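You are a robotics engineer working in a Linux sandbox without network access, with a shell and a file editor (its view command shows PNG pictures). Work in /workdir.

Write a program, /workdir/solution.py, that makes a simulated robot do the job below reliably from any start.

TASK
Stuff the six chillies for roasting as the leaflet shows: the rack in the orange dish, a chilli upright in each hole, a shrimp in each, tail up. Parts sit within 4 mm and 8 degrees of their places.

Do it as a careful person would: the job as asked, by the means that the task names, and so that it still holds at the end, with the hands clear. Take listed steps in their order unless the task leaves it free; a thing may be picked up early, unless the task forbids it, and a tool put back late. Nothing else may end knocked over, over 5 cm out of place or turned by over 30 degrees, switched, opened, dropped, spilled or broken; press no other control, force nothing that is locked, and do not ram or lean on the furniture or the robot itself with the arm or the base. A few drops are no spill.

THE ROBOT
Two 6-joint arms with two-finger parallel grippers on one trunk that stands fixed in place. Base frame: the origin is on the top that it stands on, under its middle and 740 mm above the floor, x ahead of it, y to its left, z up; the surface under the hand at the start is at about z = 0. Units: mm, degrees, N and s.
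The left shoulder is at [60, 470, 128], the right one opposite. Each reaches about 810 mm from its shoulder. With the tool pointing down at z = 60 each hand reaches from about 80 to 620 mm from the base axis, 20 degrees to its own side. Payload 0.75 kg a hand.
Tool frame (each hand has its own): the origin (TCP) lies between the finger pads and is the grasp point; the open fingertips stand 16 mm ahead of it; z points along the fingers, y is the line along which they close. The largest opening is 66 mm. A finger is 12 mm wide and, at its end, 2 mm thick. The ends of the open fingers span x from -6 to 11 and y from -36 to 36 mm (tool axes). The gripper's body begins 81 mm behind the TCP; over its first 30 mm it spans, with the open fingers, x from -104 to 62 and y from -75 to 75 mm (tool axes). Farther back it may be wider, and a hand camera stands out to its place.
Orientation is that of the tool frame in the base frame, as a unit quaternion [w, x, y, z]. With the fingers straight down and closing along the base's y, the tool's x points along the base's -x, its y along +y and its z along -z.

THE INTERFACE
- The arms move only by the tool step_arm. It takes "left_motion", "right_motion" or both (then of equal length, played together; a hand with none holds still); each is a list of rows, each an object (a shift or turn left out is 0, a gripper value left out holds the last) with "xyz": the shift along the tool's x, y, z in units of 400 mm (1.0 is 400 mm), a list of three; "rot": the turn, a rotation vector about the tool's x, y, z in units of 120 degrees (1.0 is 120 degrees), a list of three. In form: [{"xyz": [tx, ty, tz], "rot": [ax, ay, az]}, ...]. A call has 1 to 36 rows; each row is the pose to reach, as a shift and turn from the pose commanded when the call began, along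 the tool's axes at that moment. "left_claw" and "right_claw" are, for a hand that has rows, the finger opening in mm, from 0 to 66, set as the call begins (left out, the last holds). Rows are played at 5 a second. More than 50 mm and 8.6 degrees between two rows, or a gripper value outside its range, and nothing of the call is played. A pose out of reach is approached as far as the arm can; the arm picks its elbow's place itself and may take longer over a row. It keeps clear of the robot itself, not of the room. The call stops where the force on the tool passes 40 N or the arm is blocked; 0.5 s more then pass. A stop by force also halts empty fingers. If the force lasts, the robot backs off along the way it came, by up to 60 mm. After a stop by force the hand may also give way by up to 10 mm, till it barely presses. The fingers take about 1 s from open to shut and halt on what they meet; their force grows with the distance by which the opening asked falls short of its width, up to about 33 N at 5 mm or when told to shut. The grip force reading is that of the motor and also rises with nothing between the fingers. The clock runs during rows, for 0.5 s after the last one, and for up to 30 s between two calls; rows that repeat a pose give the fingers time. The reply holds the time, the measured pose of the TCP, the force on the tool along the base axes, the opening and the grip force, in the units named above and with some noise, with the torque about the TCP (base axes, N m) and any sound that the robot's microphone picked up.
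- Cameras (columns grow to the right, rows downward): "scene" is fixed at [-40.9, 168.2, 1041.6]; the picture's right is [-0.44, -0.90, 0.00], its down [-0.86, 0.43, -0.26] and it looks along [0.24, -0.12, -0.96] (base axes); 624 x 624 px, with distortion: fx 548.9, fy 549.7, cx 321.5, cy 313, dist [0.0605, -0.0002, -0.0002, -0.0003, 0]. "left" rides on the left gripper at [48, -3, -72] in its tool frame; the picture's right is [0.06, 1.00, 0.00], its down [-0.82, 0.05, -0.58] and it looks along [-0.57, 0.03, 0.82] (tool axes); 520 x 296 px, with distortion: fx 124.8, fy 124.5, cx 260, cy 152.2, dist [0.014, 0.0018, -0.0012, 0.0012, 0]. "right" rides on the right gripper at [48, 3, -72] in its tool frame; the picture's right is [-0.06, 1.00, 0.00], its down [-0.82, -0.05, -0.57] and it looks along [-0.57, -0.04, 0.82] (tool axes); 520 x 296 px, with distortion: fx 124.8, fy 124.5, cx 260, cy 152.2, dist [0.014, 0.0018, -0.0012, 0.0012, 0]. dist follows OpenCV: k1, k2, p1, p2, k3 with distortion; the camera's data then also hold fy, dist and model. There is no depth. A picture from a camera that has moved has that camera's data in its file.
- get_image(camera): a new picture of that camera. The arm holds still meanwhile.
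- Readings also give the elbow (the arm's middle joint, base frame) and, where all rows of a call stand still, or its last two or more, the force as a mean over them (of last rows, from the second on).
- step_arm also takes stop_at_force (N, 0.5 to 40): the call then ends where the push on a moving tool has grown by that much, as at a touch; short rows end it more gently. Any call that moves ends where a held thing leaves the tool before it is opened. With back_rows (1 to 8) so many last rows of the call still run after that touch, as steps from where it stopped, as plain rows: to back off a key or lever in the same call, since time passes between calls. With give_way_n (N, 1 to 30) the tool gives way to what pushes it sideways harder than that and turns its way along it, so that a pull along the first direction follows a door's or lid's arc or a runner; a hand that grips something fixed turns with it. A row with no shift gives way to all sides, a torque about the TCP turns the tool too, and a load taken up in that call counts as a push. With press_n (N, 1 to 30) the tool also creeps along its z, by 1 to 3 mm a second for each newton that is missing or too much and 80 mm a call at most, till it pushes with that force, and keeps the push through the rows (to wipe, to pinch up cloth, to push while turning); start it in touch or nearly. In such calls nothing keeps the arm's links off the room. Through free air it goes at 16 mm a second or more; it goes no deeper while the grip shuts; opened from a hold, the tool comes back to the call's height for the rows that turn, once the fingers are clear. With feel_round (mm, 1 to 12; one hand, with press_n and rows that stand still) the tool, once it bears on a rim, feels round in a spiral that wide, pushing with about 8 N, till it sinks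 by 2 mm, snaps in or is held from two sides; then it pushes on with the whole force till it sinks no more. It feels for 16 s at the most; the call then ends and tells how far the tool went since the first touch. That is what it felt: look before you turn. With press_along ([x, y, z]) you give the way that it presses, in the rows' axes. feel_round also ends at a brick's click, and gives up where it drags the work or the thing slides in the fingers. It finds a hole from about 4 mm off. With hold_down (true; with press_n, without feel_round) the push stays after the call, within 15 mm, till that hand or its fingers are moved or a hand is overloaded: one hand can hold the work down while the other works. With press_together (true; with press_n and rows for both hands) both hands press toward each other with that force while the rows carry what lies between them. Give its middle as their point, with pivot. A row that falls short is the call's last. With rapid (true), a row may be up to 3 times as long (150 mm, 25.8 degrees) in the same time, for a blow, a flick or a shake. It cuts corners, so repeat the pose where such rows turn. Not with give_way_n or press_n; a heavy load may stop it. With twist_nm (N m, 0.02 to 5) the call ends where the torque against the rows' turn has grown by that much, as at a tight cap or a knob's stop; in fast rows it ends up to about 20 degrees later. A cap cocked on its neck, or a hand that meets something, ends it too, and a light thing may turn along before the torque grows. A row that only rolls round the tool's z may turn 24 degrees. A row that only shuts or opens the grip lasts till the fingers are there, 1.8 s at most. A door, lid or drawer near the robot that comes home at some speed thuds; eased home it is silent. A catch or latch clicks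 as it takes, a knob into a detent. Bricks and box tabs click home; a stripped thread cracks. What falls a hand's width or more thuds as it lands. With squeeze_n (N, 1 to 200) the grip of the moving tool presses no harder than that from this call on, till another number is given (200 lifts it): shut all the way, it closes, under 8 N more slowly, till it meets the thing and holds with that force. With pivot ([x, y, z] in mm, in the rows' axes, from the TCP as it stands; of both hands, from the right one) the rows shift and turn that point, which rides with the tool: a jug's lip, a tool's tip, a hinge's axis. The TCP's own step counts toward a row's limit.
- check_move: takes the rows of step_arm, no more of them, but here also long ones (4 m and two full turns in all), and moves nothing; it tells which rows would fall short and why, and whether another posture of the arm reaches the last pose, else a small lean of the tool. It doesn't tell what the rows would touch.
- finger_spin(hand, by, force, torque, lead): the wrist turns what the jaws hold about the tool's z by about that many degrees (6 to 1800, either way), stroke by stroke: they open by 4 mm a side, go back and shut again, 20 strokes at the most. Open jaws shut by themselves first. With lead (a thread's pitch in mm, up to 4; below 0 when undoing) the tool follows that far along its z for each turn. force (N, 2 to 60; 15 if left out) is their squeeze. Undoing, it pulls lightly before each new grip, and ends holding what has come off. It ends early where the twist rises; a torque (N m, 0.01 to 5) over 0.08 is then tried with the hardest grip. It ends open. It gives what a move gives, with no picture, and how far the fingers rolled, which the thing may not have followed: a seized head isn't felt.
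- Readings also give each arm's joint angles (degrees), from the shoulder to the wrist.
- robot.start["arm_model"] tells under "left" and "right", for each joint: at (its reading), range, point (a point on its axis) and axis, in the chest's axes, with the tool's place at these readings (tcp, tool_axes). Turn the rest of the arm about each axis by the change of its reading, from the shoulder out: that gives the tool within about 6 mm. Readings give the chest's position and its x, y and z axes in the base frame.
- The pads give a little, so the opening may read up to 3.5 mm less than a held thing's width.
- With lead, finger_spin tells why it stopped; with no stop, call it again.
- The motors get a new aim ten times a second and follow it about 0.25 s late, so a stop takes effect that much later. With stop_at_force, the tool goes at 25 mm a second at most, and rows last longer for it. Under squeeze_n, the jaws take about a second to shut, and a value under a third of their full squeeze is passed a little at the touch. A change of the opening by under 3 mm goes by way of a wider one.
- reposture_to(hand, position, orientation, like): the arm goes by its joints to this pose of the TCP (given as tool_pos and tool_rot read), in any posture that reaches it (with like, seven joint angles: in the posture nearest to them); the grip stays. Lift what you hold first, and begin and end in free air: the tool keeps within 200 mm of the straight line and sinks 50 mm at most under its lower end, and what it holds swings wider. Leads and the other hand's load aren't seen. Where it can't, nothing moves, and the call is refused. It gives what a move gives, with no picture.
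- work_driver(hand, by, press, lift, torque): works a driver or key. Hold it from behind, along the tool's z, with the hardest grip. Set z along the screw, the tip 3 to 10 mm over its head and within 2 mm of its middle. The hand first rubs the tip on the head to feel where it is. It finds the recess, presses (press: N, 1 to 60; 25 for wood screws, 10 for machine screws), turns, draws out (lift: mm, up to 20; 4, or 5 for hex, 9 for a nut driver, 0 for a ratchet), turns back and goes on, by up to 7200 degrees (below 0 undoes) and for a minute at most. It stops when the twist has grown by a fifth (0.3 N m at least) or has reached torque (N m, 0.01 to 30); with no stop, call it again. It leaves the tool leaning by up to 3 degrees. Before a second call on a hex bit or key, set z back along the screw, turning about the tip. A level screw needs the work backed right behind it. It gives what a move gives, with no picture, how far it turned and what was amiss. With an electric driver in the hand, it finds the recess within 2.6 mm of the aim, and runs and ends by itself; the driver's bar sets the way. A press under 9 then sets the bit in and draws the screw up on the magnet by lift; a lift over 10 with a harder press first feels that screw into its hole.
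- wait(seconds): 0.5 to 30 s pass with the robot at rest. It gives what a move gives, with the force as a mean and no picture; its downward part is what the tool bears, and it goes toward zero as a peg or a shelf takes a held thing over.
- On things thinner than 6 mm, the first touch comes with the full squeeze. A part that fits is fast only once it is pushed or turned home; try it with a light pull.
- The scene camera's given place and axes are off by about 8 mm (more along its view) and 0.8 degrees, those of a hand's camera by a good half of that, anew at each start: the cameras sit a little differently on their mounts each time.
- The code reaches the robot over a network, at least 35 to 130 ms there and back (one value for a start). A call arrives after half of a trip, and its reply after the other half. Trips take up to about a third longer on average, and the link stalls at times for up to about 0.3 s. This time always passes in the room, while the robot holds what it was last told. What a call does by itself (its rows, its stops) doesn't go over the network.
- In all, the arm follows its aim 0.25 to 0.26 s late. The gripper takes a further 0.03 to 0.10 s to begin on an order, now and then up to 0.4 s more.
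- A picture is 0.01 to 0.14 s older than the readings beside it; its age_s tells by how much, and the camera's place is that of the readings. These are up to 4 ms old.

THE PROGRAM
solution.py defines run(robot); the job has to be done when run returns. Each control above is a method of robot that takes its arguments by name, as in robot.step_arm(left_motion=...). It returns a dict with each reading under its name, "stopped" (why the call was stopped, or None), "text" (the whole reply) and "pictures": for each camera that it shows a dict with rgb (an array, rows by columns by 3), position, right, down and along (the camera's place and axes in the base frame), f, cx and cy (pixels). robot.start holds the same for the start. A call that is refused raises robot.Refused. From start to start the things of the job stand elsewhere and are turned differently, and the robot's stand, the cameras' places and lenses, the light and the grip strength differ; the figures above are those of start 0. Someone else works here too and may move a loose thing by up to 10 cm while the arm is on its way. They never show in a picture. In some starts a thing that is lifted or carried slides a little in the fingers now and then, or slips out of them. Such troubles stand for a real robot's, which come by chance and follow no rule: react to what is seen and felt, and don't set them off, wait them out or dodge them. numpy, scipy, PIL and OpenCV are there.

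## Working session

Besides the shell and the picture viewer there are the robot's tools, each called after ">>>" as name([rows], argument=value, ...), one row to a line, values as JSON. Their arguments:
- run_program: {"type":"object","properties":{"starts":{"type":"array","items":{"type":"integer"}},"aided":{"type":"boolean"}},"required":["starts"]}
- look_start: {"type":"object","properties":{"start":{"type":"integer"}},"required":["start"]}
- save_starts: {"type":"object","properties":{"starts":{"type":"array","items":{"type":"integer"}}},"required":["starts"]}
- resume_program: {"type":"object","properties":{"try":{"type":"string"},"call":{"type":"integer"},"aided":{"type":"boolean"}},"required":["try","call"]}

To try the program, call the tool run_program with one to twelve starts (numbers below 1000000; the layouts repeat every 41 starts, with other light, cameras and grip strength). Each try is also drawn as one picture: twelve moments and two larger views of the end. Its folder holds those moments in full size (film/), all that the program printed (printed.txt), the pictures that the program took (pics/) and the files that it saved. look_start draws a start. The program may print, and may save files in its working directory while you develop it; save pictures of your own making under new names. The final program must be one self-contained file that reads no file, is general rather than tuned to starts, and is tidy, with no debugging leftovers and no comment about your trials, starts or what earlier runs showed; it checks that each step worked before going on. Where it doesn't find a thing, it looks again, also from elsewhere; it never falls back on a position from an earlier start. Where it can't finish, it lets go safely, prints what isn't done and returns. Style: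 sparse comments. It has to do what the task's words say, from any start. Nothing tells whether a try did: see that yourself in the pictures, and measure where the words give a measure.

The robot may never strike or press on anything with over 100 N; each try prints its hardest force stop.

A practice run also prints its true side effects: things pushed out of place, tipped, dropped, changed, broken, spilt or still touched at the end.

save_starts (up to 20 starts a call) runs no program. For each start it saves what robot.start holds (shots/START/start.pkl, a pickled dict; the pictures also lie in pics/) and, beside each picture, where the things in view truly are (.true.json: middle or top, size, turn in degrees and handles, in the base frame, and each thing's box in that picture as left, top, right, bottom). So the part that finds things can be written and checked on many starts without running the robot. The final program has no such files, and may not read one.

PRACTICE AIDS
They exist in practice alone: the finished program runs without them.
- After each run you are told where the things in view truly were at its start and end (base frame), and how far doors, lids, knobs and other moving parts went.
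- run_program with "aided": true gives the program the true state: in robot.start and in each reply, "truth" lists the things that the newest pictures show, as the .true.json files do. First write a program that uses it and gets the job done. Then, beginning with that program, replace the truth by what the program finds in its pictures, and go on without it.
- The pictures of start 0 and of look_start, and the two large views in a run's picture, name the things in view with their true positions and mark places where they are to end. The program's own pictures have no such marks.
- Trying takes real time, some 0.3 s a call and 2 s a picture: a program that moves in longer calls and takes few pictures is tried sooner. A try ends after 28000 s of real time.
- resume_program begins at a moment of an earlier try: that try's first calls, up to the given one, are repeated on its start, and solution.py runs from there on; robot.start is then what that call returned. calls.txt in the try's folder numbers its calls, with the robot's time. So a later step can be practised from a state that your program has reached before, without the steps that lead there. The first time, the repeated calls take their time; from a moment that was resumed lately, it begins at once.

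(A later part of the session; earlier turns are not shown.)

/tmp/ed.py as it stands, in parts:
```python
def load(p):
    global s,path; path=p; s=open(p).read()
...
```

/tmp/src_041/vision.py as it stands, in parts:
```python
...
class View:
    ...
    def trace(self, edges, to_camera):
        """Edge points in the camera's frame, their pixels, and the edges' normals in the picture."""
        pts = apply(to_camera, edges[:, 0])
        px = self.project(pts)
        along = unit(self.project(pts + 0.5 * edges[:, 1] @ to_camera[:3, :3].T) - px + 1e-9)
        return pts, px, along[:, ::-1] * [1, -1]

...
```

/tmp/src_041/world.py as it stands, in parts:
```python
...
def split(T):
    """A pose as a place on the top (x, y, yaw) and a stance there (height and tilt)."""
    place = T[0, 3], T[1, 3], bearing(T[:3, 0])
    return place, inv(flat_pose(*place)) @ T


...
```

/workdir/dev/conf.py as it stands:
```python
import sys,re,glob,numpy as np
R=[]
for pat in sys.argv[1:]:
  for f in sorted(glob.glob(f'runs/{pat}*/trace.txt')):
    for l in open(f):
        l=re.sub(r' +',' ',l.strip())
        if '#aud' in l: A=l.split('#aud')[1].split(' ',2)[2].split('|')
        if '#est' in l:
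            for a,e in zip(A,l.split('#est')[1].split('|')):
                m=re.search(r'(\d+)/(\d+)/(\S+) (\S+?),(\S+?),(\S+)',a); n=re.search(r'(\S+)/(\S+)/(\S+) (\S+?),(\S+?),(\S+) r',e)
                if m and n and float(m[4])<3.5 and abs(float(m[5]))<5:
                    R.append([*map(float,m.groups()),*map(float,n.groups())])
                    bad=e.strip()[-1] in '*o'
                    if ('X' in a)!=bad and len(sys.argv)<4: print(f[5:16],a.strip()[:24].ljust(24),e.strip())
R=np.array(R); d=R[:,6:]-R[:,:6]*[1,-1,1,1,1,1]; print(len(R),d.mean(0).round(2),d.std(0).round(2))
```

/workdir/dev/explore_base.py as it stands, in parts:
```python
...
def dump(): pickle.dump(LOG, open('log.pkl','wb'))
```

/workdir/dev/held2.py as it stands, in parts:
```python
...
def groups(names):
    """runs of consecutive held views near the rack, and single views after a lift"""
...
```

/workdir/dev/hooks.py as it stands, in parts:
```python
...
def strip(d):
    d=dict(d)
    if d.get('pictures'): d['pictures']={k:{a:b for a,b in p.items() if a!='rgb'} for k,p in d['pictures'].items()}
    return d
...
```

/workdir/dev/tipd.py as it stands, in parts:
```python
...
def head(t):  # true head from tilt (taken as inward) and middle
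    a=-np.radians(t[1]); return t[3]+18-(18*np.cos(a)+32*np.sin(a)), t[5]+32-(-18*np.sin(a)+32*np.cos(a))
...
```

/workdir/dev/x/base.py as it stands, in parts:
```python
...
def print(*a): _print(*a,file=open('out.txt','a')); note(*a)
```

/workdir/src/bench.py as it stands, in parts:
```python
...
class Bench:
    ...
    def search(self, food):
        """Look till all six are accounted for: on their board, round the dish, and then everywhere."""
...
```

```bash
cd /workdir; cat > dev/n42.py <<'E'
import sys,re,glob,numpy as np,pickle
np.set_printoptions(precision=2,suppress=True,linewidth=200)
N=[]
for f in sorted(glob.glob('runs/042*/trace.txt')):
    cur=None; live={}
    for l in open(f):
        l=re.sub(r' +',' ',l.strip()); w=l.split(' ')
        if len(w)>2 and w[2]=='plan_regrip' and cur is not None: cur['arm']='left' if 'left' in l else 'right'
        if '#' not in l: continue
        t=float(w[1][:-1])
        m=re.search(r'R\S+ (\d+)/(\d+)/(\S+) (\S+?),(\S+?),(\S+)',l)
        if w[2]=='#var': cur=dict(f=f[14:16],k=int(w[0]),t=t,h=int(w[3]),tips=[],ats=[],later=[]); live.pop(cur['h'],None); continue
        if w[2]=='#aud':
            for h,s in enumerate(l.split('|')):
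                q=re.search(r'(\d+)/(\d+)/(\S+) (\S+?),(\S+?),(\S+)',s)
                if q and h in live: live[h]['later'].append([t-live[h]['t1'],*map(float,q.groups())])
            continue
        if cur is None or not m: continue
        tr=np.array(list(map(float,m.groups()))); tr[4]*=-1 if cur['h']<3 else 1
        b=re.search(r'lean \[ ?(\S+) +(\S+) +(\S+?) ?\] mid \[ ?(\S+) +(\S+) +(\S+?) ?\] head \[ ?(\S+) +(\S+) +(\S+?) ?\]',l)
        if w[2]=='#tip':
            mo=re.search(r'\|\| \[ ?(\S+) +(\S+?) ?\]',l); cur['tips'].append(np.r_[tr,float(mo[1]),float(mo[2]),list(map(float,b.groups()))]); cur['ats']=[]
        elif w[2]=='#at': cur['ats'].append(np.r_[tr,list(map(float,b.groups()))])
        elif w[2]=='#rel' and cur['tips'] and len(cur['ats'])==3:
            cur['rel']=tr; cur['t1']=t; cur['calls']=int(w[0])-cur['k']; N.append(cur); live[cur['h']]=cur; cur=None
pickle.dump(N,open('/tmp/N.pkl','wb'))
print(len(N),'calls',np.mean([n['calls'] for n in N]),'pushes',np.bincount([len(n['tips'])-1 for n in N]))
T=np.array([n['tips'][-1] for n in N]); A=np.array([n['ats'] for n in N]); R=np.array([n['rel'] for n in N])
print('tilt after push',np.bincount(T[:,0].astype(int)),'retreat',np.bincount(A[:,0,0].astype(int)),'low',np.bincount(A[:,1,0].astype(int)),'landed',np.bincount(A[:,2,0].astype(int)),'rel',np.bincount(R[:,0].astype(int)))
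L=A[:,2]; head=L[:,3]+0.558*L[:,1]
print('lean',L[:,1].mean(),L[:,1].std(),'true head',head.mean(),head.std(),'believed',L[:,12].mean(),L[:,12].std(),'err',(head-L[:,12]).mean(),(head-L[:,12]).std(),'z',L[:,14].mean(),L[:,14].std())
for tip in ((0,5.5),(5.5,9)):
  for a,b in((-9,-0.75),(-0.75,0),(0,.5),(.5,1),(1,1.5),(1.5,2),(2,2.75),(2.75,9)):
    S=(head>a)&(head<=b)&(T[:,0]>tip[0])&(T[:,0]<tip[1])
    if S.any(): print(tip,a,b,S.sum(),'landed',np.bincount(L[S,0].astype(int),minlength=8),'rel',np.bincount(R[S,0].astype(int),minlength=8),'out',np.median(R[S,3]).round(1),'|sd|',np.abs(R[S,4]).mean().round(1))
for a,b in((-9,0),(0,.5),(.5,1),(1,1.5),(1.5,2),(2,9)):
    S=(L[:,12]>a)&(L[:,12]<=b); print('believed',a,b,S.sum(),np.bincount(R[S,0].astype(int),minlength=8),np.percentile(R[S,3],[25,50,75]))
for h in range(6):
    S=np.array([n['h']==h for n in N]); print(h,S.sum(),np.bincount(T[S,0].astype(int),minlength=8),np.bincount(R[S,0].astype(int),minlength=8),(head-L[:,12])[S].mean().round(2),L[S,1].mean().round(1),np.abs(R[S,4]).mean().round(1))
E
python dev/n42.py
```

```text
221 calls 19.004524886877828 pushes [  0 148  23  50]
tilt after push [ 0  0  0  0  1 50 86 84] retreat [ 0  0  0  0  5 51 92 73] low [ 0  0  1  1  6 54 95 64] landed [  1   0   4   5  22  61 102  26] rel [  9   5   5  19  29  40 109   5]
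lean 6.158371040723982 2.07272419337108 true head 1.2911221719457018 1.296671802483018 believed 0.7828054298642534 0.6592010131341752 err 0.5083167420814483 1.187289010221227 z 0.7751131221719456 0.5417965847433641
(0, 5.5) -9 -0.75 1 landed [0 0 0 0 0 1 0 0] rel [1 0 0 0 0 0 0 0] out 5.1 |sd| 0.0
(0, 5.5) -0.75 0 3 landed [0 0 0 0 0 3 0 0] rel [0 0 0 1 0 2 0 0] out -3.1 |sd| 2.3
(0, 5.5) 0 0.5 4 landed [0 0 0 0 0 4 0 0] rel [1 0 0 0 0 3 0 0] out -2.0 |sd| 0.8
(0, 5.5) 0.5 1 3 landed [0 0 0 0 2 1 0 0] rel [1 0 0 0 2 0 0 0] out 2.5 |sd| 1.7
(0, 5.5) 1 1.5 10 landed [0 0 0 0 2 8 0 0] rel [0 0 0 2 5 3 0 0] out -0.8 |sd| 1.8
(0, 5.5) 1.5 2 13 landed [0 0 0 0 4 9 0 0] rel [1 1 0 3 7 1 0 0] out 0.0 |sd| 1.5
(0, 5.5) 2 2.75 11 landed [0 0 0 1 4 6 0 0] rel [1 2 1 4 1 2 0 0] out 2.4 |sd| 2.0
(0, 5.5) 2.75 9 6 landed [0 0 1 2 3 0 0 0] rel [1 0 1 3 1 0 0 0] out 2.0 |sd| 0.8
(5.5, 9) -9 -0.75 7 landed [0 0 0 0 0 2 4 1] rel [0 0 0 0 1 2 4 0] out -3.9 |sd| 1.4
(5.5, 9) -0.75 0 15 landed [0 0 0 0 0 4 9 2] rel [0 0 0 1 0 5 9 0] out -3.0 |sd| 2.0
(5.5, 9) 0 0.5 28 landed [ 0  0  0  0  0  3 22  3] rel [ 0  0  0  0  1  2 24  1] out -3.0 |sd| 1.3
(5.5, 9) 0.5 1 34 landed [ 0  0  0  0  0  1 26  7] rel [ 0  0  0  0  1  3 28  2] out -2.9 |sd| 1.2
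(5.5, 9) 1 1.5 31 landed [ 0  0  0  0  0  6 21  4] rel [ 0  0  0  2  5  6 18  0] out -2.0 |sd| 1.5
(5.5, 9) 1.5 2 25 landed [ 0  0  0  1  2  3 11  8] rel [ 0  0  2  1  0  5 15  2] out -2.0 |sd| 1.7
(5.5, 9) 2 2.75 17 landed [0 0 1 0 1 6 8 1] rel [1 0 0 1 1 5 9 0] out -1.0 |sd| 1.8
(5.5, 9) 2.75 9 12 landed [0 0 2 1 4 4 1 0] rel [1 2 1 1 4 1 2 0] out 2.0 |sd| 1.8
believed -9 0 30 [ 1  1  1  2  0 10 15  0] [-3.38 -3.    0.08]
believed 0 0.5 55 [ 0  1  2  4  3  5 38  2] [-3.05 -2.6  -1.75]
believed 0.5 1 67 [ 4  1  1  5 10 13 31  2] [-2.9  -2.   -0.55]
believed 1 1.5 50 [ 2  2  0  5 10  8 22  1] [-2.25 -1.65 -0.07]
believed 1.5 2 11 [1 0 0 1 3 4 2 0] [-1.    0.    1.85]
believed 2 9 8 [1 0 1 2 3 0 1 0] [-0.1   0.7   3.03]
0 39 [ 0  0  0  0  0  9 17 13] [ 2  3  1  3  4  6 19  1] 0.66 7.4 1.8
1 41 [ 0  0  0  0  1  4 15 21] [ 2  1  0  0  6  6 25  1] 0.33 5.7 1.2
2 39 [ 0  0  0  0  0 14 14 11] [ 0  0  1  5 10  9 13  1] 0.18 6.0 1.3
3 34 [ 0  0  0  0  0  8 14 12] [ 2  0  1  6  2  5 17  1] 0.58 5.7 1.4
4 33 [ 0  0  0  0  0  9 13 11] [ 2  0  1  4  4  6 16  0] 0.69 5.9 1.8
5 35 [ 0  0  0  0  0  6 13 16] [ 1  1  1  1  3  8 19  1] 0.68 6.2 1.8
```

```bash
cd /workdir; cat > dev/n43.py <<'E'
import pickle,numpy as np,collections
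np.set_printoptions(precision=2,suppress=True,linewidth=200)
N=pickle.load(open('/tmp/N.pkl','rb'))
D=collections.defaultdict(list)
for n in N: D[n['f'],n['h']].append(''.join(f'{t[0]:.0f}' for t in n['tips'])+f">{n['rel'][0]:.0f}")
for f in sorted({k[0] for k in D}): print(f,' | '.join(' '.join(D[f,h]) for h in range(6)))
print()
for n in N:
    if len(n['tips'])==4: print(n['f'],n['h'],n.get('arm','?')[0],' '.join(f"{t[0]:.0f}/{t[1]:.0f}({t[6]:.1f},{t[7]:.1f};{t[14]:.1f},{t[16]:.1f})" for t in n['tips'][1:]),'>',n['ats'][2][:5],n['rel'][[0,3,4]]) if int(n['f'])%2 else 0
E
python dev/n43.py
```

```text
71 0555>5 156>4 07>6 66>5 | 07>4 07>5 67>6 67>6 | 4666>5 566>5 047>4 06>5 57>7 | 2555>2 0555>4 0555>3 066>6 66>6 | 0556>5 05>3 07>6 | 0555>4 0555>5 0566>1 07>6
72 07>7 07>6 45>1 07>6 | 0666>6 667>7 67>6 67>6 67>6 | 37>6 67>6 67>6 67>6 67>6 | 57>3 067>6 67>6 67>6 | 56>5 157>6 07>5 07>3 07>4 17>6 | 2555>5 036>0 07>6 07>7 67>6
73 0555>1 0556>4 056>5 27>5 25>0 07>6 67>6 | 06>4 047>6 67>6 67>6 | 0555>4 046>4 057>6 | 45>5 066>0 07>7 | 4666>5 05>0 07>6 | 67>6 66>6 77>6 77>6 67>6
74 566>6 26>3 05>0 07>6 | 06>5 55>0 07>6 66>5 16>5 | 0455>4 0555>3 0455>4 | 5667>5 06>6 67>6 77>6 | 55>4 56>6 66>6 67>6 | 0566>6 67>6
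75 2666>6 26>6 66>6 | 066>6 66>6 55>0 07>6 67>6 | 0555>4 1555>3 0555>5 06>5 56>6 | 0555>3 0555>3 06>6 | 06>6 07>6 | 6555>4 0656>3 06>6
76 06>6 67>6 16>4 26>6 67>6 | 16>6 67>6 67>6 66>6 56>6 | 0555>4 0555>5 0555>5 35>3 16>6 | 36>4 06>0 07>6 27>5 | 366>5 06>6 26>6 | 4555>5 2665>5 26>5 06>6
77 166>6 37>6 46>2 06>5 46>5 | 06>5 07>6 | 5555>3 0555>2 06>4 06>6 67>3 | 16>6 07>3 07>6 | 265>5 55>3 06>6 057>2 05>0 07>6 | 06>5 07>2 07>5 07>6
78 0555>3 07>6 | 1566>1 07>6 67>6 67>6 66>6 | 0555>4 0556>5 366>6 | 06>6 66>6 | 36>6 | 57>6
79 0555>1 0555>3 0555>4 06>6 | 066>5 06>4 07>6 | 046>4 07>6 67>6 | 06>6 16>6 36>5 | 4555>3 0555>4 0555>4 | 46>5 16>6 57>6 67>6 67>6
80 067>6 | 0555>4 0444>4 0555>4 | 66>6 16>5 | 0555>5 0555>3 16>6 | 46>6 66>6 | 06>4 06>6

71 3 l 5/6(-3.5,-1.7;-9.3,24.3) 5/7(-3.5,-0.7;-10.4,24.1) 5/9(-3.8,-0.3;-11.1,24.2) > [ 5.   7.   0.  -1.9  0. ] [ 2.   2.5 -0. ]
71 0 l 5/5(-3.3,-0.7;-8.4,25.7) 5/7(-3.4,-0.3;-9.9,25.8) 5/8(-3.5,-0.7;-10.6,25.9) > [ 5.   6.   1.  -2.9 -0. ] [ 5.  -2.9 -0. ]
71 2 l 6/2(-3.6,-1.5;-7.6,26.2) 6/4(-3.6,-1.4;-8.9,26.5) 6/5(-3.6,-1.1;-10.1,26.5) > [ 5.   4.   2.  -3.1 -1. ] [ 5.  -3.9 -0. ]
71 3 l 5/5(-2.4,0.5;-8.3,24.6) 5/8(-2.5,1.0;-9.9,24.9) 5/12(-2.4,-0.2;-12.5,25.2) > [ 5.   8.  -1.  -2.7  1. ] [ 4.  -0.3 -1. ]
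71 5 l 5/5(-3.1,1.1;-9.4,24.8) 5/7(-3.1,1.2;-11.2,25.3) 5/10(-3.0,1.3;-12.9,25.1) > [ 5.   5.   6.  -1.1  2. ] [ 4.  -0.1  5. ]
71 4 l 5/7(-3.4,1.7;-9.0,24.8) 5/9(-3.7,1.8;-10.5,24.7) 6/11(-4.0,1.7;-11.6,25.0) > [ 5.   9.  -6.  -2.6 -1. ] [ 5.  -0.8 -4. ]
71 3 l 5/2(-2.7,-0.4;-9.7,25.1) 5/5(-2.7,0.1;-11.6,25.7) 5/9(-2.9,0.9;-14.2,25.8) > [ 4.   6.   0.  -0.5  1. ] [3.  0.9 1. ]
71 5 l 5/2(-3.1,-0.1;-8.0,25.1) 5/3(-3.3,0.7;-9.6,25.1) 5/5(-3.1,1.0;-10.7,24.6) > [ 5.   4.   1.  -0.3  2. ] [ 5.  -0.3  2. ]
71 5 l 5/9(-3.4,0.8;-9.0,24.6) 6/10(-3.6,0.8;-9.8,24.7) 6/14(-3.7,0.7;-12.3,25.7) > [ 4.  11.   0.  -3.1  1. ] [1.  5.5 1. ]
73 0 l 5/7(-3.1,1.3;-8.6,25.3) 5/8(-3.5,1.2;-8.6,25.0) 5/8(-3.6,0.9;-8.7,25.4) > [ 4.   9.   1.  -2.6 -0. ] [ 1.   4.3 -1. ]
73 4 r 6/7(-4.5,-1.6;-7.7,25.4) 6/8(-4.4,-1.4;-8.0,25.1) 6/8(-4.5,-0.7;-8.2,25.5) > [ 6.   9.   2.  -5.3  2. ] [5.  0.8 2. ]
73 0 l 5/6(-3.3,0.6;-7.6,24.3) 5/7(-3.7,0.2;-8.7,24.6) 6/8(-4.1,-0.4;-10.1,24.6) > [ 5.   8.   0.  -1.4  1. ] [4. 1. 3.]
73 2 l 5/7(-3.1,0.0;-8.1,26.3) 5/7(-3.2,0.0;-8.4,26.3) 5/7(-3.1,0.2;-8.3,25.7) > [ 4.   7.   0.  -2.3  0. ] [ 4.   1.6 -0. ]
75 0 l 6/9(-3.8,-1.3;-9.8,25.9) 6/11(-3.9,0.4;-10.8,25.2) 6/14(-4.1,-0.1;-12.9,25.4) > [ 6.  10.   0.  -3.8  1. ] [ 6. -2. -1.]
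75 2 l 5/6(-3.0,1.1;-7.3,24.6) 5/6(-2.9,1.0;-8.0,26.3) 5/6(-3.0,0.7;-8.1,26.4) > [ 4.   7.   1.  -2.8  1. ] [ 4.  -0.7  2. ]
75 3 l 5/7(-3.4,1.6;-8.9,24.4) 5/9(-3.4,0.1;-9.9,24.4) 5/13(-3.3,-0.5;-12.2,25.1) > [ 5.  9.  3. -3. -1.] [3.  2.4 3. ]
75 5 l 5/5(-3.4,-0.9;-7.1,25.6) 5/7(-3.4,-0.8;-8.5,25.5) 5/10(-3.4,0.2;-10.5,25.7) > [ 5.  9.  1. -3. -1.] [ 4.  -1.1 -2. ]
75 2 l 5/9(-2.9,1.4;-9.1,25.3) 5/13(-3.1,0.7;-11.1,25.6) 5/14(-3.1,1.1;-11.6,26.0) > [ 5.  11.   0.  -4.9 -0. ] [3.  2.2 0. ]
75 3 l 5/6(-3.8,1.8;-8.8,25.3) 5/7(-3.8,0.8;-9.8,24.7) 5/11(-3.8,0.2;-11.5,24.9) > [ 5.   8.   1.  -2.9 -0. ] [3.  2.2 0. ]
75 2 l 5/6(-3.2,0.4;-8.1,26.6) 5/9(-3.2,0.8;-9.1,24.9) 5/9(-3.3,2.1;-9.6,24.5) > [ 5.   9.   0.  -3.9 -0. ] [5.  1.3 2. ]
75 5 l 6/2(-3.4,1.6;-8.2,25.1) 5/2(-3.4,1.6;-8.6,25.1) 6/2(-3.4,1.6;-8.8,25.3) > [5.  0.  0.  1.1 1. ] [3.  3.3 3. ]
77 2 l 5/3(-3.4,2.2;-6.8,24.9) 5/3(-3.4,2.4;-7.0,25.1) 5/3(-3.2,1.9;-6.7,25.8) > [4. 0. 2. 2. 3.] [3.  2.7 5. ]
77 2 l 5/6(-3.9,1.9;-8.1,25.8) 5/7(-3.9,1.4;-7.0,25.3) 5/7(-3.9,1.0;-7.0,25.5) > [ 3.   8.   0.  -1.7  1. ] [ 2.   1.5 -1. ]
79 4 l 5/9(-3.3,1.4;-9.4,25.5) 5/11(-3.5,1.5;-10.6,25.6) 5/12(-3.4,1.7;-11.1,25.5) > [ 4.  10.   1.  -3.2  3. ] [3.  3.9 4. ]
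79 0 l 5/6(-3.2,-1.3;-8.8,24.7) 5/9(-3.2,-0.6;-10.3,24.9) 5/12(-3.2,-0.3;-12.0,25.3) > [ 4.  10.  -1.  -3.6 -2. ] [ 1.   2.2 -2. ]
79 4 l 5/6(-3.1,0.0;-8.1,24.2) 5/7(-3.2,-0.2;-9.2,25.0) 5/10(-3.3,0.4;-10.9,24.8) > [ 5.   8.   0.  -2.7 -0. ] [ 4.  -1.4 -1. ]
79 0 l 5/7(-3.2,0.8;-9.0,25.0) 5/9(-3.4,1.0;-9.9,25.2) 5/11(-3.2,1.1;-10.5,24.7) > [ 4.   9.  -1.  -2.3 -0. ] [ 3.   0.8 -2. ]
79 0 l 5/7(-3.5,1.1;-9.3,25.3) 5/9(-3.6,1.0;-10.3,26.0) 5/10(-3.7,0.9;-11.2,26.2) > [ 5.   8.  -1.  -2.8  0. ] [ 4.  -0.1 -0. ]
79 4 l 5/6(-3.1,0.4;-8.1,24.7) 5/7(-3.1,0.5;-8.5,24.5) 5/7(-3.1,0.2;-9.1,24.5) > [ 5.   7.   0.  -2.7 -0. ] [ 4.  -1.8  0. ]
```

```bash
cd /workdir; python dev/conf.py 042 | sed 's/042_start//' | cut -c1-70 | awk 'NR%2{printf "%-72s",$0;next}1'
```

```text
71 2/2/1 -0.7,0,1           2/-0/0 0.1,0,1 r2 h0.2o                     71 2/2/0 1.9,-1,0           2/-1/0 2.0,-2,1 r2 h2.8o
71 2/2/0 0.7,-2,0           2/-1/0 0.7,-2,1 r1 h1.1o                    71 3/4/2 2.8,1,-1           2/2/3 2.9,2,0 r5 h1.8o
71 3/6/0 3.3,1,-1           2/5/1 3.0,1,-1 r7 h0.4o                     71 4/4/0 -1.5,-3,1          2/-2/0 -1.5,-4,1 r1 h-0.1*o
71 6/6/-1 -2.4,-2,2         5/-6/-1 -2.0,-2,2 r1 h1.6o                  71 3/3/0 0.1,1,1            2/-2/0 -0.0,1,1 r1 h1.1o
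71 6/6/1 -3.1,1,2           7/-6/0 -3.3,0,2 r0 h0.4o                    71 5/5/-1 -1.6,-3,2         5/-6/-1 -1.8,-3,2 r2 h1.4o
72 6/6/-2 -2.1,2,2          6/-7/-1 -3.4,2,2 r1 h0.7o                   72 6/6/0 -3.4,-1,2 X        6/-8/0 -1.6,-1,3 r2 h2.9
72 3/3/1 1.3,2,1 3s         2/-4/4 1.1,3,0 r5 h3.2*o                    72 6/6/0 -2.4,0,2           6/-7/0 -3.3,-0,2 r1 h0.5o
72 6/6/0 -3.4,-1,2 X        6/-8/1 -1.8,-1,3 r2 h2.6                    72 2/2/0 1.0,-2,1           2/-3/0 1.5,-3,1 r1 h3.1o
72 6/6/-1 -2.4,0,2          6/-6/0 -3.5,-0,2 r0 h0.1o                   72 6/6/0 -3.4,-1,2 X        6/-8/1 -1.8,-1,3 r2 h2.6
72 6/6/0 -3.4,0,2           6/-7/-1 -4.0,1,2 r2 h-0.2o                  72 6/6/0 -3.4,-1,2 X        6/-8/1 -2.0,-0,3 r2 h2.5
72 2/2/0 0.5,0,1            2/-3/0 1.4,0,2 r1 h3.1o                     72 6/6/0 -3.4,-1,2 X        6/-8/1 -2.2,-1,3 r2 h2.2
72 6/6/1 -3.4,-1,2 X        6/-7/1 -2.1,-1,3 r2 h2.2                    72 3/4/0 2.6,-0,-1          2/2/0 3.6,0,0 r4 h2.5o
72 6/6/1 -2.6,-1,2          6/-10/4 -2.6,-1,3 r6 h3.4*o                 72 6/6/1 -3.4,-1,2 X        6/-8/0 -2.2,-1,3 r2 h2.3
73 4/4/1 -2.0,2,1           2/-4/1 -0.8,3,2 r3 h1.6o                    73 3/2/1 2.0,2,0            2/1/1 2.7,3,0 r3 h2.4o
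73 6/6/-1 -2.4,-0,2         7/-7/0 -3.5,-1,2 r0 h0.3o                   73 7/6/0 -3.5,-0,2 X        5/-8/0 -2.0,-0,3 r4 h2.5
73 3/3/1 1.0,-3,1           2/-2/1 0.4,-4,1 r1 h1.7*o                   73 6/6/-1 -2.4,-0,2         7/-6/0 -3.1,0,2 r1 h0.4o
73 4/5/0 2.9,-2,0           2/0/1 3.1,-2,0 r3 h2.9o                     73 7/6/0 -3.5,-0,2 X        5/-8/0 -2.3,-0,3 r3 h2.3
73 6/6/0 -2.8,-2,2          5/-7/-1 -2.0,-2,2 r2 h1.9o                  73 6/6/3 -2.1,3,2 5s        6/-7/0 -2.3,2,3 r3 h1.8o
73 6/6/-1 -2.4,-0,2         7/-7/0 -3.4,0,2 r1 h0.5o                    73 6/6/0 -3.5,-0,2 X        5/-7/-1 -2.8,-1,3 r2 h1.4
73 6/6/0 -2.9,-3,2 X        5/-7/-1 -1.8,-2,2 r2 h2.2                   73 6/6/-1 -2.6,0,2          6/-6/0 -3.7,-0,2 r1 h-0.2o
73 6/6/0 -2.3,-1,2          7/-6/0 -3.1,-1,2 r1 h0.6o                   73 6/6/0 -3.5,-0,2 X        5/-8/0 -2.8,0,3 r3 h1.6
73 6/6/0 -2.3,-1,2          7/-6/0 -3.2,-1,2 r1 h0.4o                   74 2/2/3 3.0,-2,1           1/-3/0 2.7,-2,2 r2 h4.4o
74 5/4/1 -1.0,2,1           4/-4/1 -2.1,4,2 r2 h0.1*o                   74 6/6/3 -2.9,0,2 6s        6/-7/3 -3.2,0,2 r3 h0.5o
74 3/3/0 -0.1,2,1           2/-2/-2 0.2,3,1 r2 h1.1o                    74 6/6/2 -2.7,2,2           6/-7/3 -2.9,2,3 r4 h1.4o
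74 2/3/-1 3.0,2,-1          -1/4/-1 2.9,2,-1 r4 h0.8o                   74 6/6/0 -2.9,-0,2          5/-8/-2 -2.9,-1,3 r3 h1.6o
74 6/6/-5 -2.0,-2,2         6/-7/-8 -1.7,-3,3 r8 h2.5*o                 74 2/2/0 2.3,-3,0           2/-1/0 1.2,-3,1 r1 h2.0o
74 6/6/0 -2.9,-0,2          5/-7/-2 -3.3,-1,3 r3 h1.1o                  74 4/4/0 -0.1,3,1           3/-2/0 -1.1,4,1 r1 h0.3*o
74 2/2/0 2.0,2,1            2/-1/0 1.8,1,1 r1 h2.4o                     75 2/2/1 1.1,0,1            2/-1/1 1.5,-1,1 r2 h2.1o
75 2/2/-1 0.9,2,1           2/-1/-1 1.0,2,1 r3 h1.6o                    75 3/2/1 0.9,-3,1 3s        2/-3/1 0.8,-3,1 r1 h2.4*o
75 6/6/1 -2.8,-1,2          6/-6/-1 -3.2,-1,2 r2 h0.1o                  75 3/5/0 3.3,3,-1 X 3s      2/2/-2 3.0,1,0 r6 h2.0
75 6/6/1 -3.0,1,2           6/-6/0 -2.7,1,2 r2 h0.7o                    75 6/6/1 -3.0,1,2           6/-6/0 -2.9,1,2 r2 h0.5o
75 6/6/1 -3.0,1,2           6/-6/0 -2.8,1,2 r2 h0.3o                    76 3/3/0 1.0,3,1            1/-3/-1 1.8,3,1 r2 h3.2o
76 5/5/0 -2.0,-2,1 2s       4/-6/0 -1.5,-3,2 r2 h1.8o                   76 2/2/0 0.0,3,1            2/-2/2 0.6,2,1 r2 h1.7o
76 6/6/0 -3.0,0,2           7/-6/1 -3.2,-0,2 r1 h0.5o                   76 6/6/0 -3.0,2,2 X         5/-7/-1 -1.7,2,3 r2 h2.5
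76 6/5/0 -3.0,-2,2 X        5/-5/0 -2.4,-1,2 r1 h0.3                    76 2/2/2 1.0,-0,1 2s        2/-3/2 0.8,0,1 r2 h2.5o
76 3/2/0 2.0,-1,1           2/-3/0 1.4,-1,1 r1 h3.0o                    76 1/1/-1 1.0,1,0           1/-1/1 1.3,0,1 r2 h1.7o
76 6/6/0 -3.0,2,2 X         5/-7/0 -1.9,2,3 r2 h2.4                     76 6/6/-1 -3.0,-1,2         6/-6/0 -3.7,-2,2 r0 h-0.3o
76 6/6/0 -3.0,0,2           6/-6/0 -3.3,-0,2 r1 h0.0o                   76 3/3/0 0.0,0,1            2/-2/1 0.6,-1,1 r2 h1.8o
76 4/4/0 0.0,-0,1           2/-4/-1 0.7,-0,2 r3 h3.2o                   76 6/6/-1 -2.0,3,2 X        5/-6/0 -1.2,2,2 r1 h2.3
76 3/3/1 0.0,-2,1           2/-3/1 0.0,-2,1 r1 h1.6o                    76 6/5/-1 -2.0,3,2 X        5/-6/0 -1.3,2,2 r1 h1.9
77 2/2/0 1.1,2,1            1/-3/-2 1.3,1,1 r3 h2.9o                    77 3/3/-1 0.9,-3,1 7s       2/-3/-3 1.0,-3,1 r3 h2.9*o
77 2/5/3 3.2,1,-1           2/4/3 4.1,1,-1 r7 h2.0o                     77 2/2/2 1.1,3,1            1/-2/2 1.5,2,1 r3 h2.8o
77 6/6/-1 -2.6,-0,2         6/-7/-1 -3.2,0,2 r1 h0.9o                   77 1/1/-6 2.6,2,0           1/-1/-6 2.2,1,1 r6 h2.9o
77 6/6/0 -3.4,-2,2 X        6/-9/-2 -2.5,-1,3 r3 h2.6                   78 4/4/-1 -0.0,-3,1         2/-3/-1 -0.4,-2,1 r2 h1.3o
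78 6/6/3 -3.0,-0,2          6/-6/3 -3.1,0,3 r3 h0.8o                    78 6/6/0 -3.0,-1,2          7/-6/0 -3.7,-0,2 r2 h-0.1o
78 6/6/3 -3.0,-0,2          6/-7/2 -3.1,-0,2 r2 h0.8o                   78 6/6/0 -3.0,-2,2 X        6/-6/-1 -2.8,-0,2 r2 h0.8
78 6/6/-1 -3.0,1,2          6/-7/-1 -2.8,1,2 r1 h1.0o                   79 3/3/0 1.8,2,1            2/-2/-1 1.3,3,1 r1 h2.5o
79 6/6/-1 -2.2,-0,2         6/-6/-1 -3.2,0,2 r1 h0.2o                   79 5/5/-1 -3.2,-1,2 15s     5/-5/-4 -2.6,-2,2 r4 h0.3o
79 3/3/0 -0.5,4,1           2/-3/-2 0.3,2,1 r3 h1.9o                    79 6/6/-4 -2.8,-2,2 7s      5/-6/-5 -1.9,-2,2 r5 h1.3*
79 6/6/0 -2.3,-1,2          6/-7/0 -3.0,-1,2 r1 h0.8o                   80 3/4/-1 2.6,-0,0          2/3/-1 2.6,-0,0 r5 h1.0o
80 1/0/1 2.7,1,0 4s         0/1/1 3.7,0,0 r2 h3.2o                      80 2/2/2 3.3,2,0            -0/0/2 2.3,2,0 r2 h2.3o
80 6/6/2 -3.4,0,2           6/-5/2 -3.0,-0,2 r2 h0.1o                   80 3/3/-1 2.3,2,1           2/-2/-1 1.5,3,1 r1 h2.5o
80 6/6/2 -3.4,0,2           6/-5/2 -3.2,-0,2 r2 h-0.4o                  80 6/6/2 -3.4,0,2           6/-5/2 -3.4,-0,2 r2 h-0.5o
80 6/6/0 -3.6,-0,2 X 4s     6/-8/-1 -2.2,-0,3 r1 h2.2                   80 2/3/-6 3.3,2,-1          2/2/-5 2.9,2,0 r7 h1.7o
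320 [-0.49  0.16 -0.05  0.11 -0.07  0.29] [0.75 2.4  1.14 0.65 0.69 0.  
```

```bash
cd /workdir; cp -r src /tmp/src_042 2>/dev/null; ls src dev; wc -l src/*; cat dev/build.sh
```

```text
dev:
005_start0.pkl
005_start3.pkl
005_start38.pkl
005_start9.pkl
aid.py
audit4.py
audit5.py
ba.py
ba2.py
ba2_state.pkl
blame.py
brief.py
build.sh
cal.pkl
calls.py
conf.py
creep.py
dist.py
dry.py
e1.py
e10.py
e11.py
e12.py
e2.py
e3.py
e4.py
e5.py
e6.py
e7.py
e8.py
e9.py
ep.py
errG.pkl
errfit.py
errmodel.py
events.py
exp_prod.py
exp_prod2.py
explore_base.py
feas.py
finger.pkl
fingerfit.py
flow.py
fric.py
haz.py
haz2.py
haz3.py
held.py
held2.py
hist.py
hooks.py
inh.py
insp.py
insp2.py
layouts.py
leaf.pkl
lean.py
lib.py
lib2.py
mock.py
mont.py
n42.py
n43.py
nes.py
nr.py
nt.py
nz.py
p59.py
pair.py
pics.py
rackmove.py
rackwalk.py
rel.py
replay.py
snap.py
sq.py
stand_data.py
stands.py
steps.py
sub.py
t.py
t1.py
t2.py
t3.py
t4.py
t5.py
t6.py
t7.py
tipd.py
trk.py
u1.py
u2.py
u3.py
u4.py
u5.py
u6.py
u7.py
u8.py
v0.py
v1.py
v2.py
v3.py
v4.py
w.sh
w1.py
w2.py
when.py
x
y1.py
y2.py
y3.py
y4.py
y5.py
y6.py
y7.py
y8.py
y9.py
z1.py
z2.py
z3.py
z4.py
z4b.py
z5.py
z5b.py
z6.py
z6b.py
z7.py
z8.py
z9.py
za.py
zb.py
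zc.py
zd.py

src:
arm.py
bench.py
food.py
job.py
kin.py
plan.py
room.py
shapes.py
vision.py
world.py
   193 src/arm.py
   310 src/bench.py
   128 src/food.py
   778 src/job.py
   154 src/kin.py
   140 src/plan.py
    79 src/room.py
   170 src/shapes.py
   241 src/vision.py
   247 src/world.py
  2440 total
#!/bin/bash
cd /workdir; (cd src; cat kin.py arm.py room.py vision.py shapes.py world.py food.py plan.py bench.py job.py) > solution.py; [ $# -gt 0 ] && cat "$@" >> solution.py; python3 -m py_compile solution.py
```

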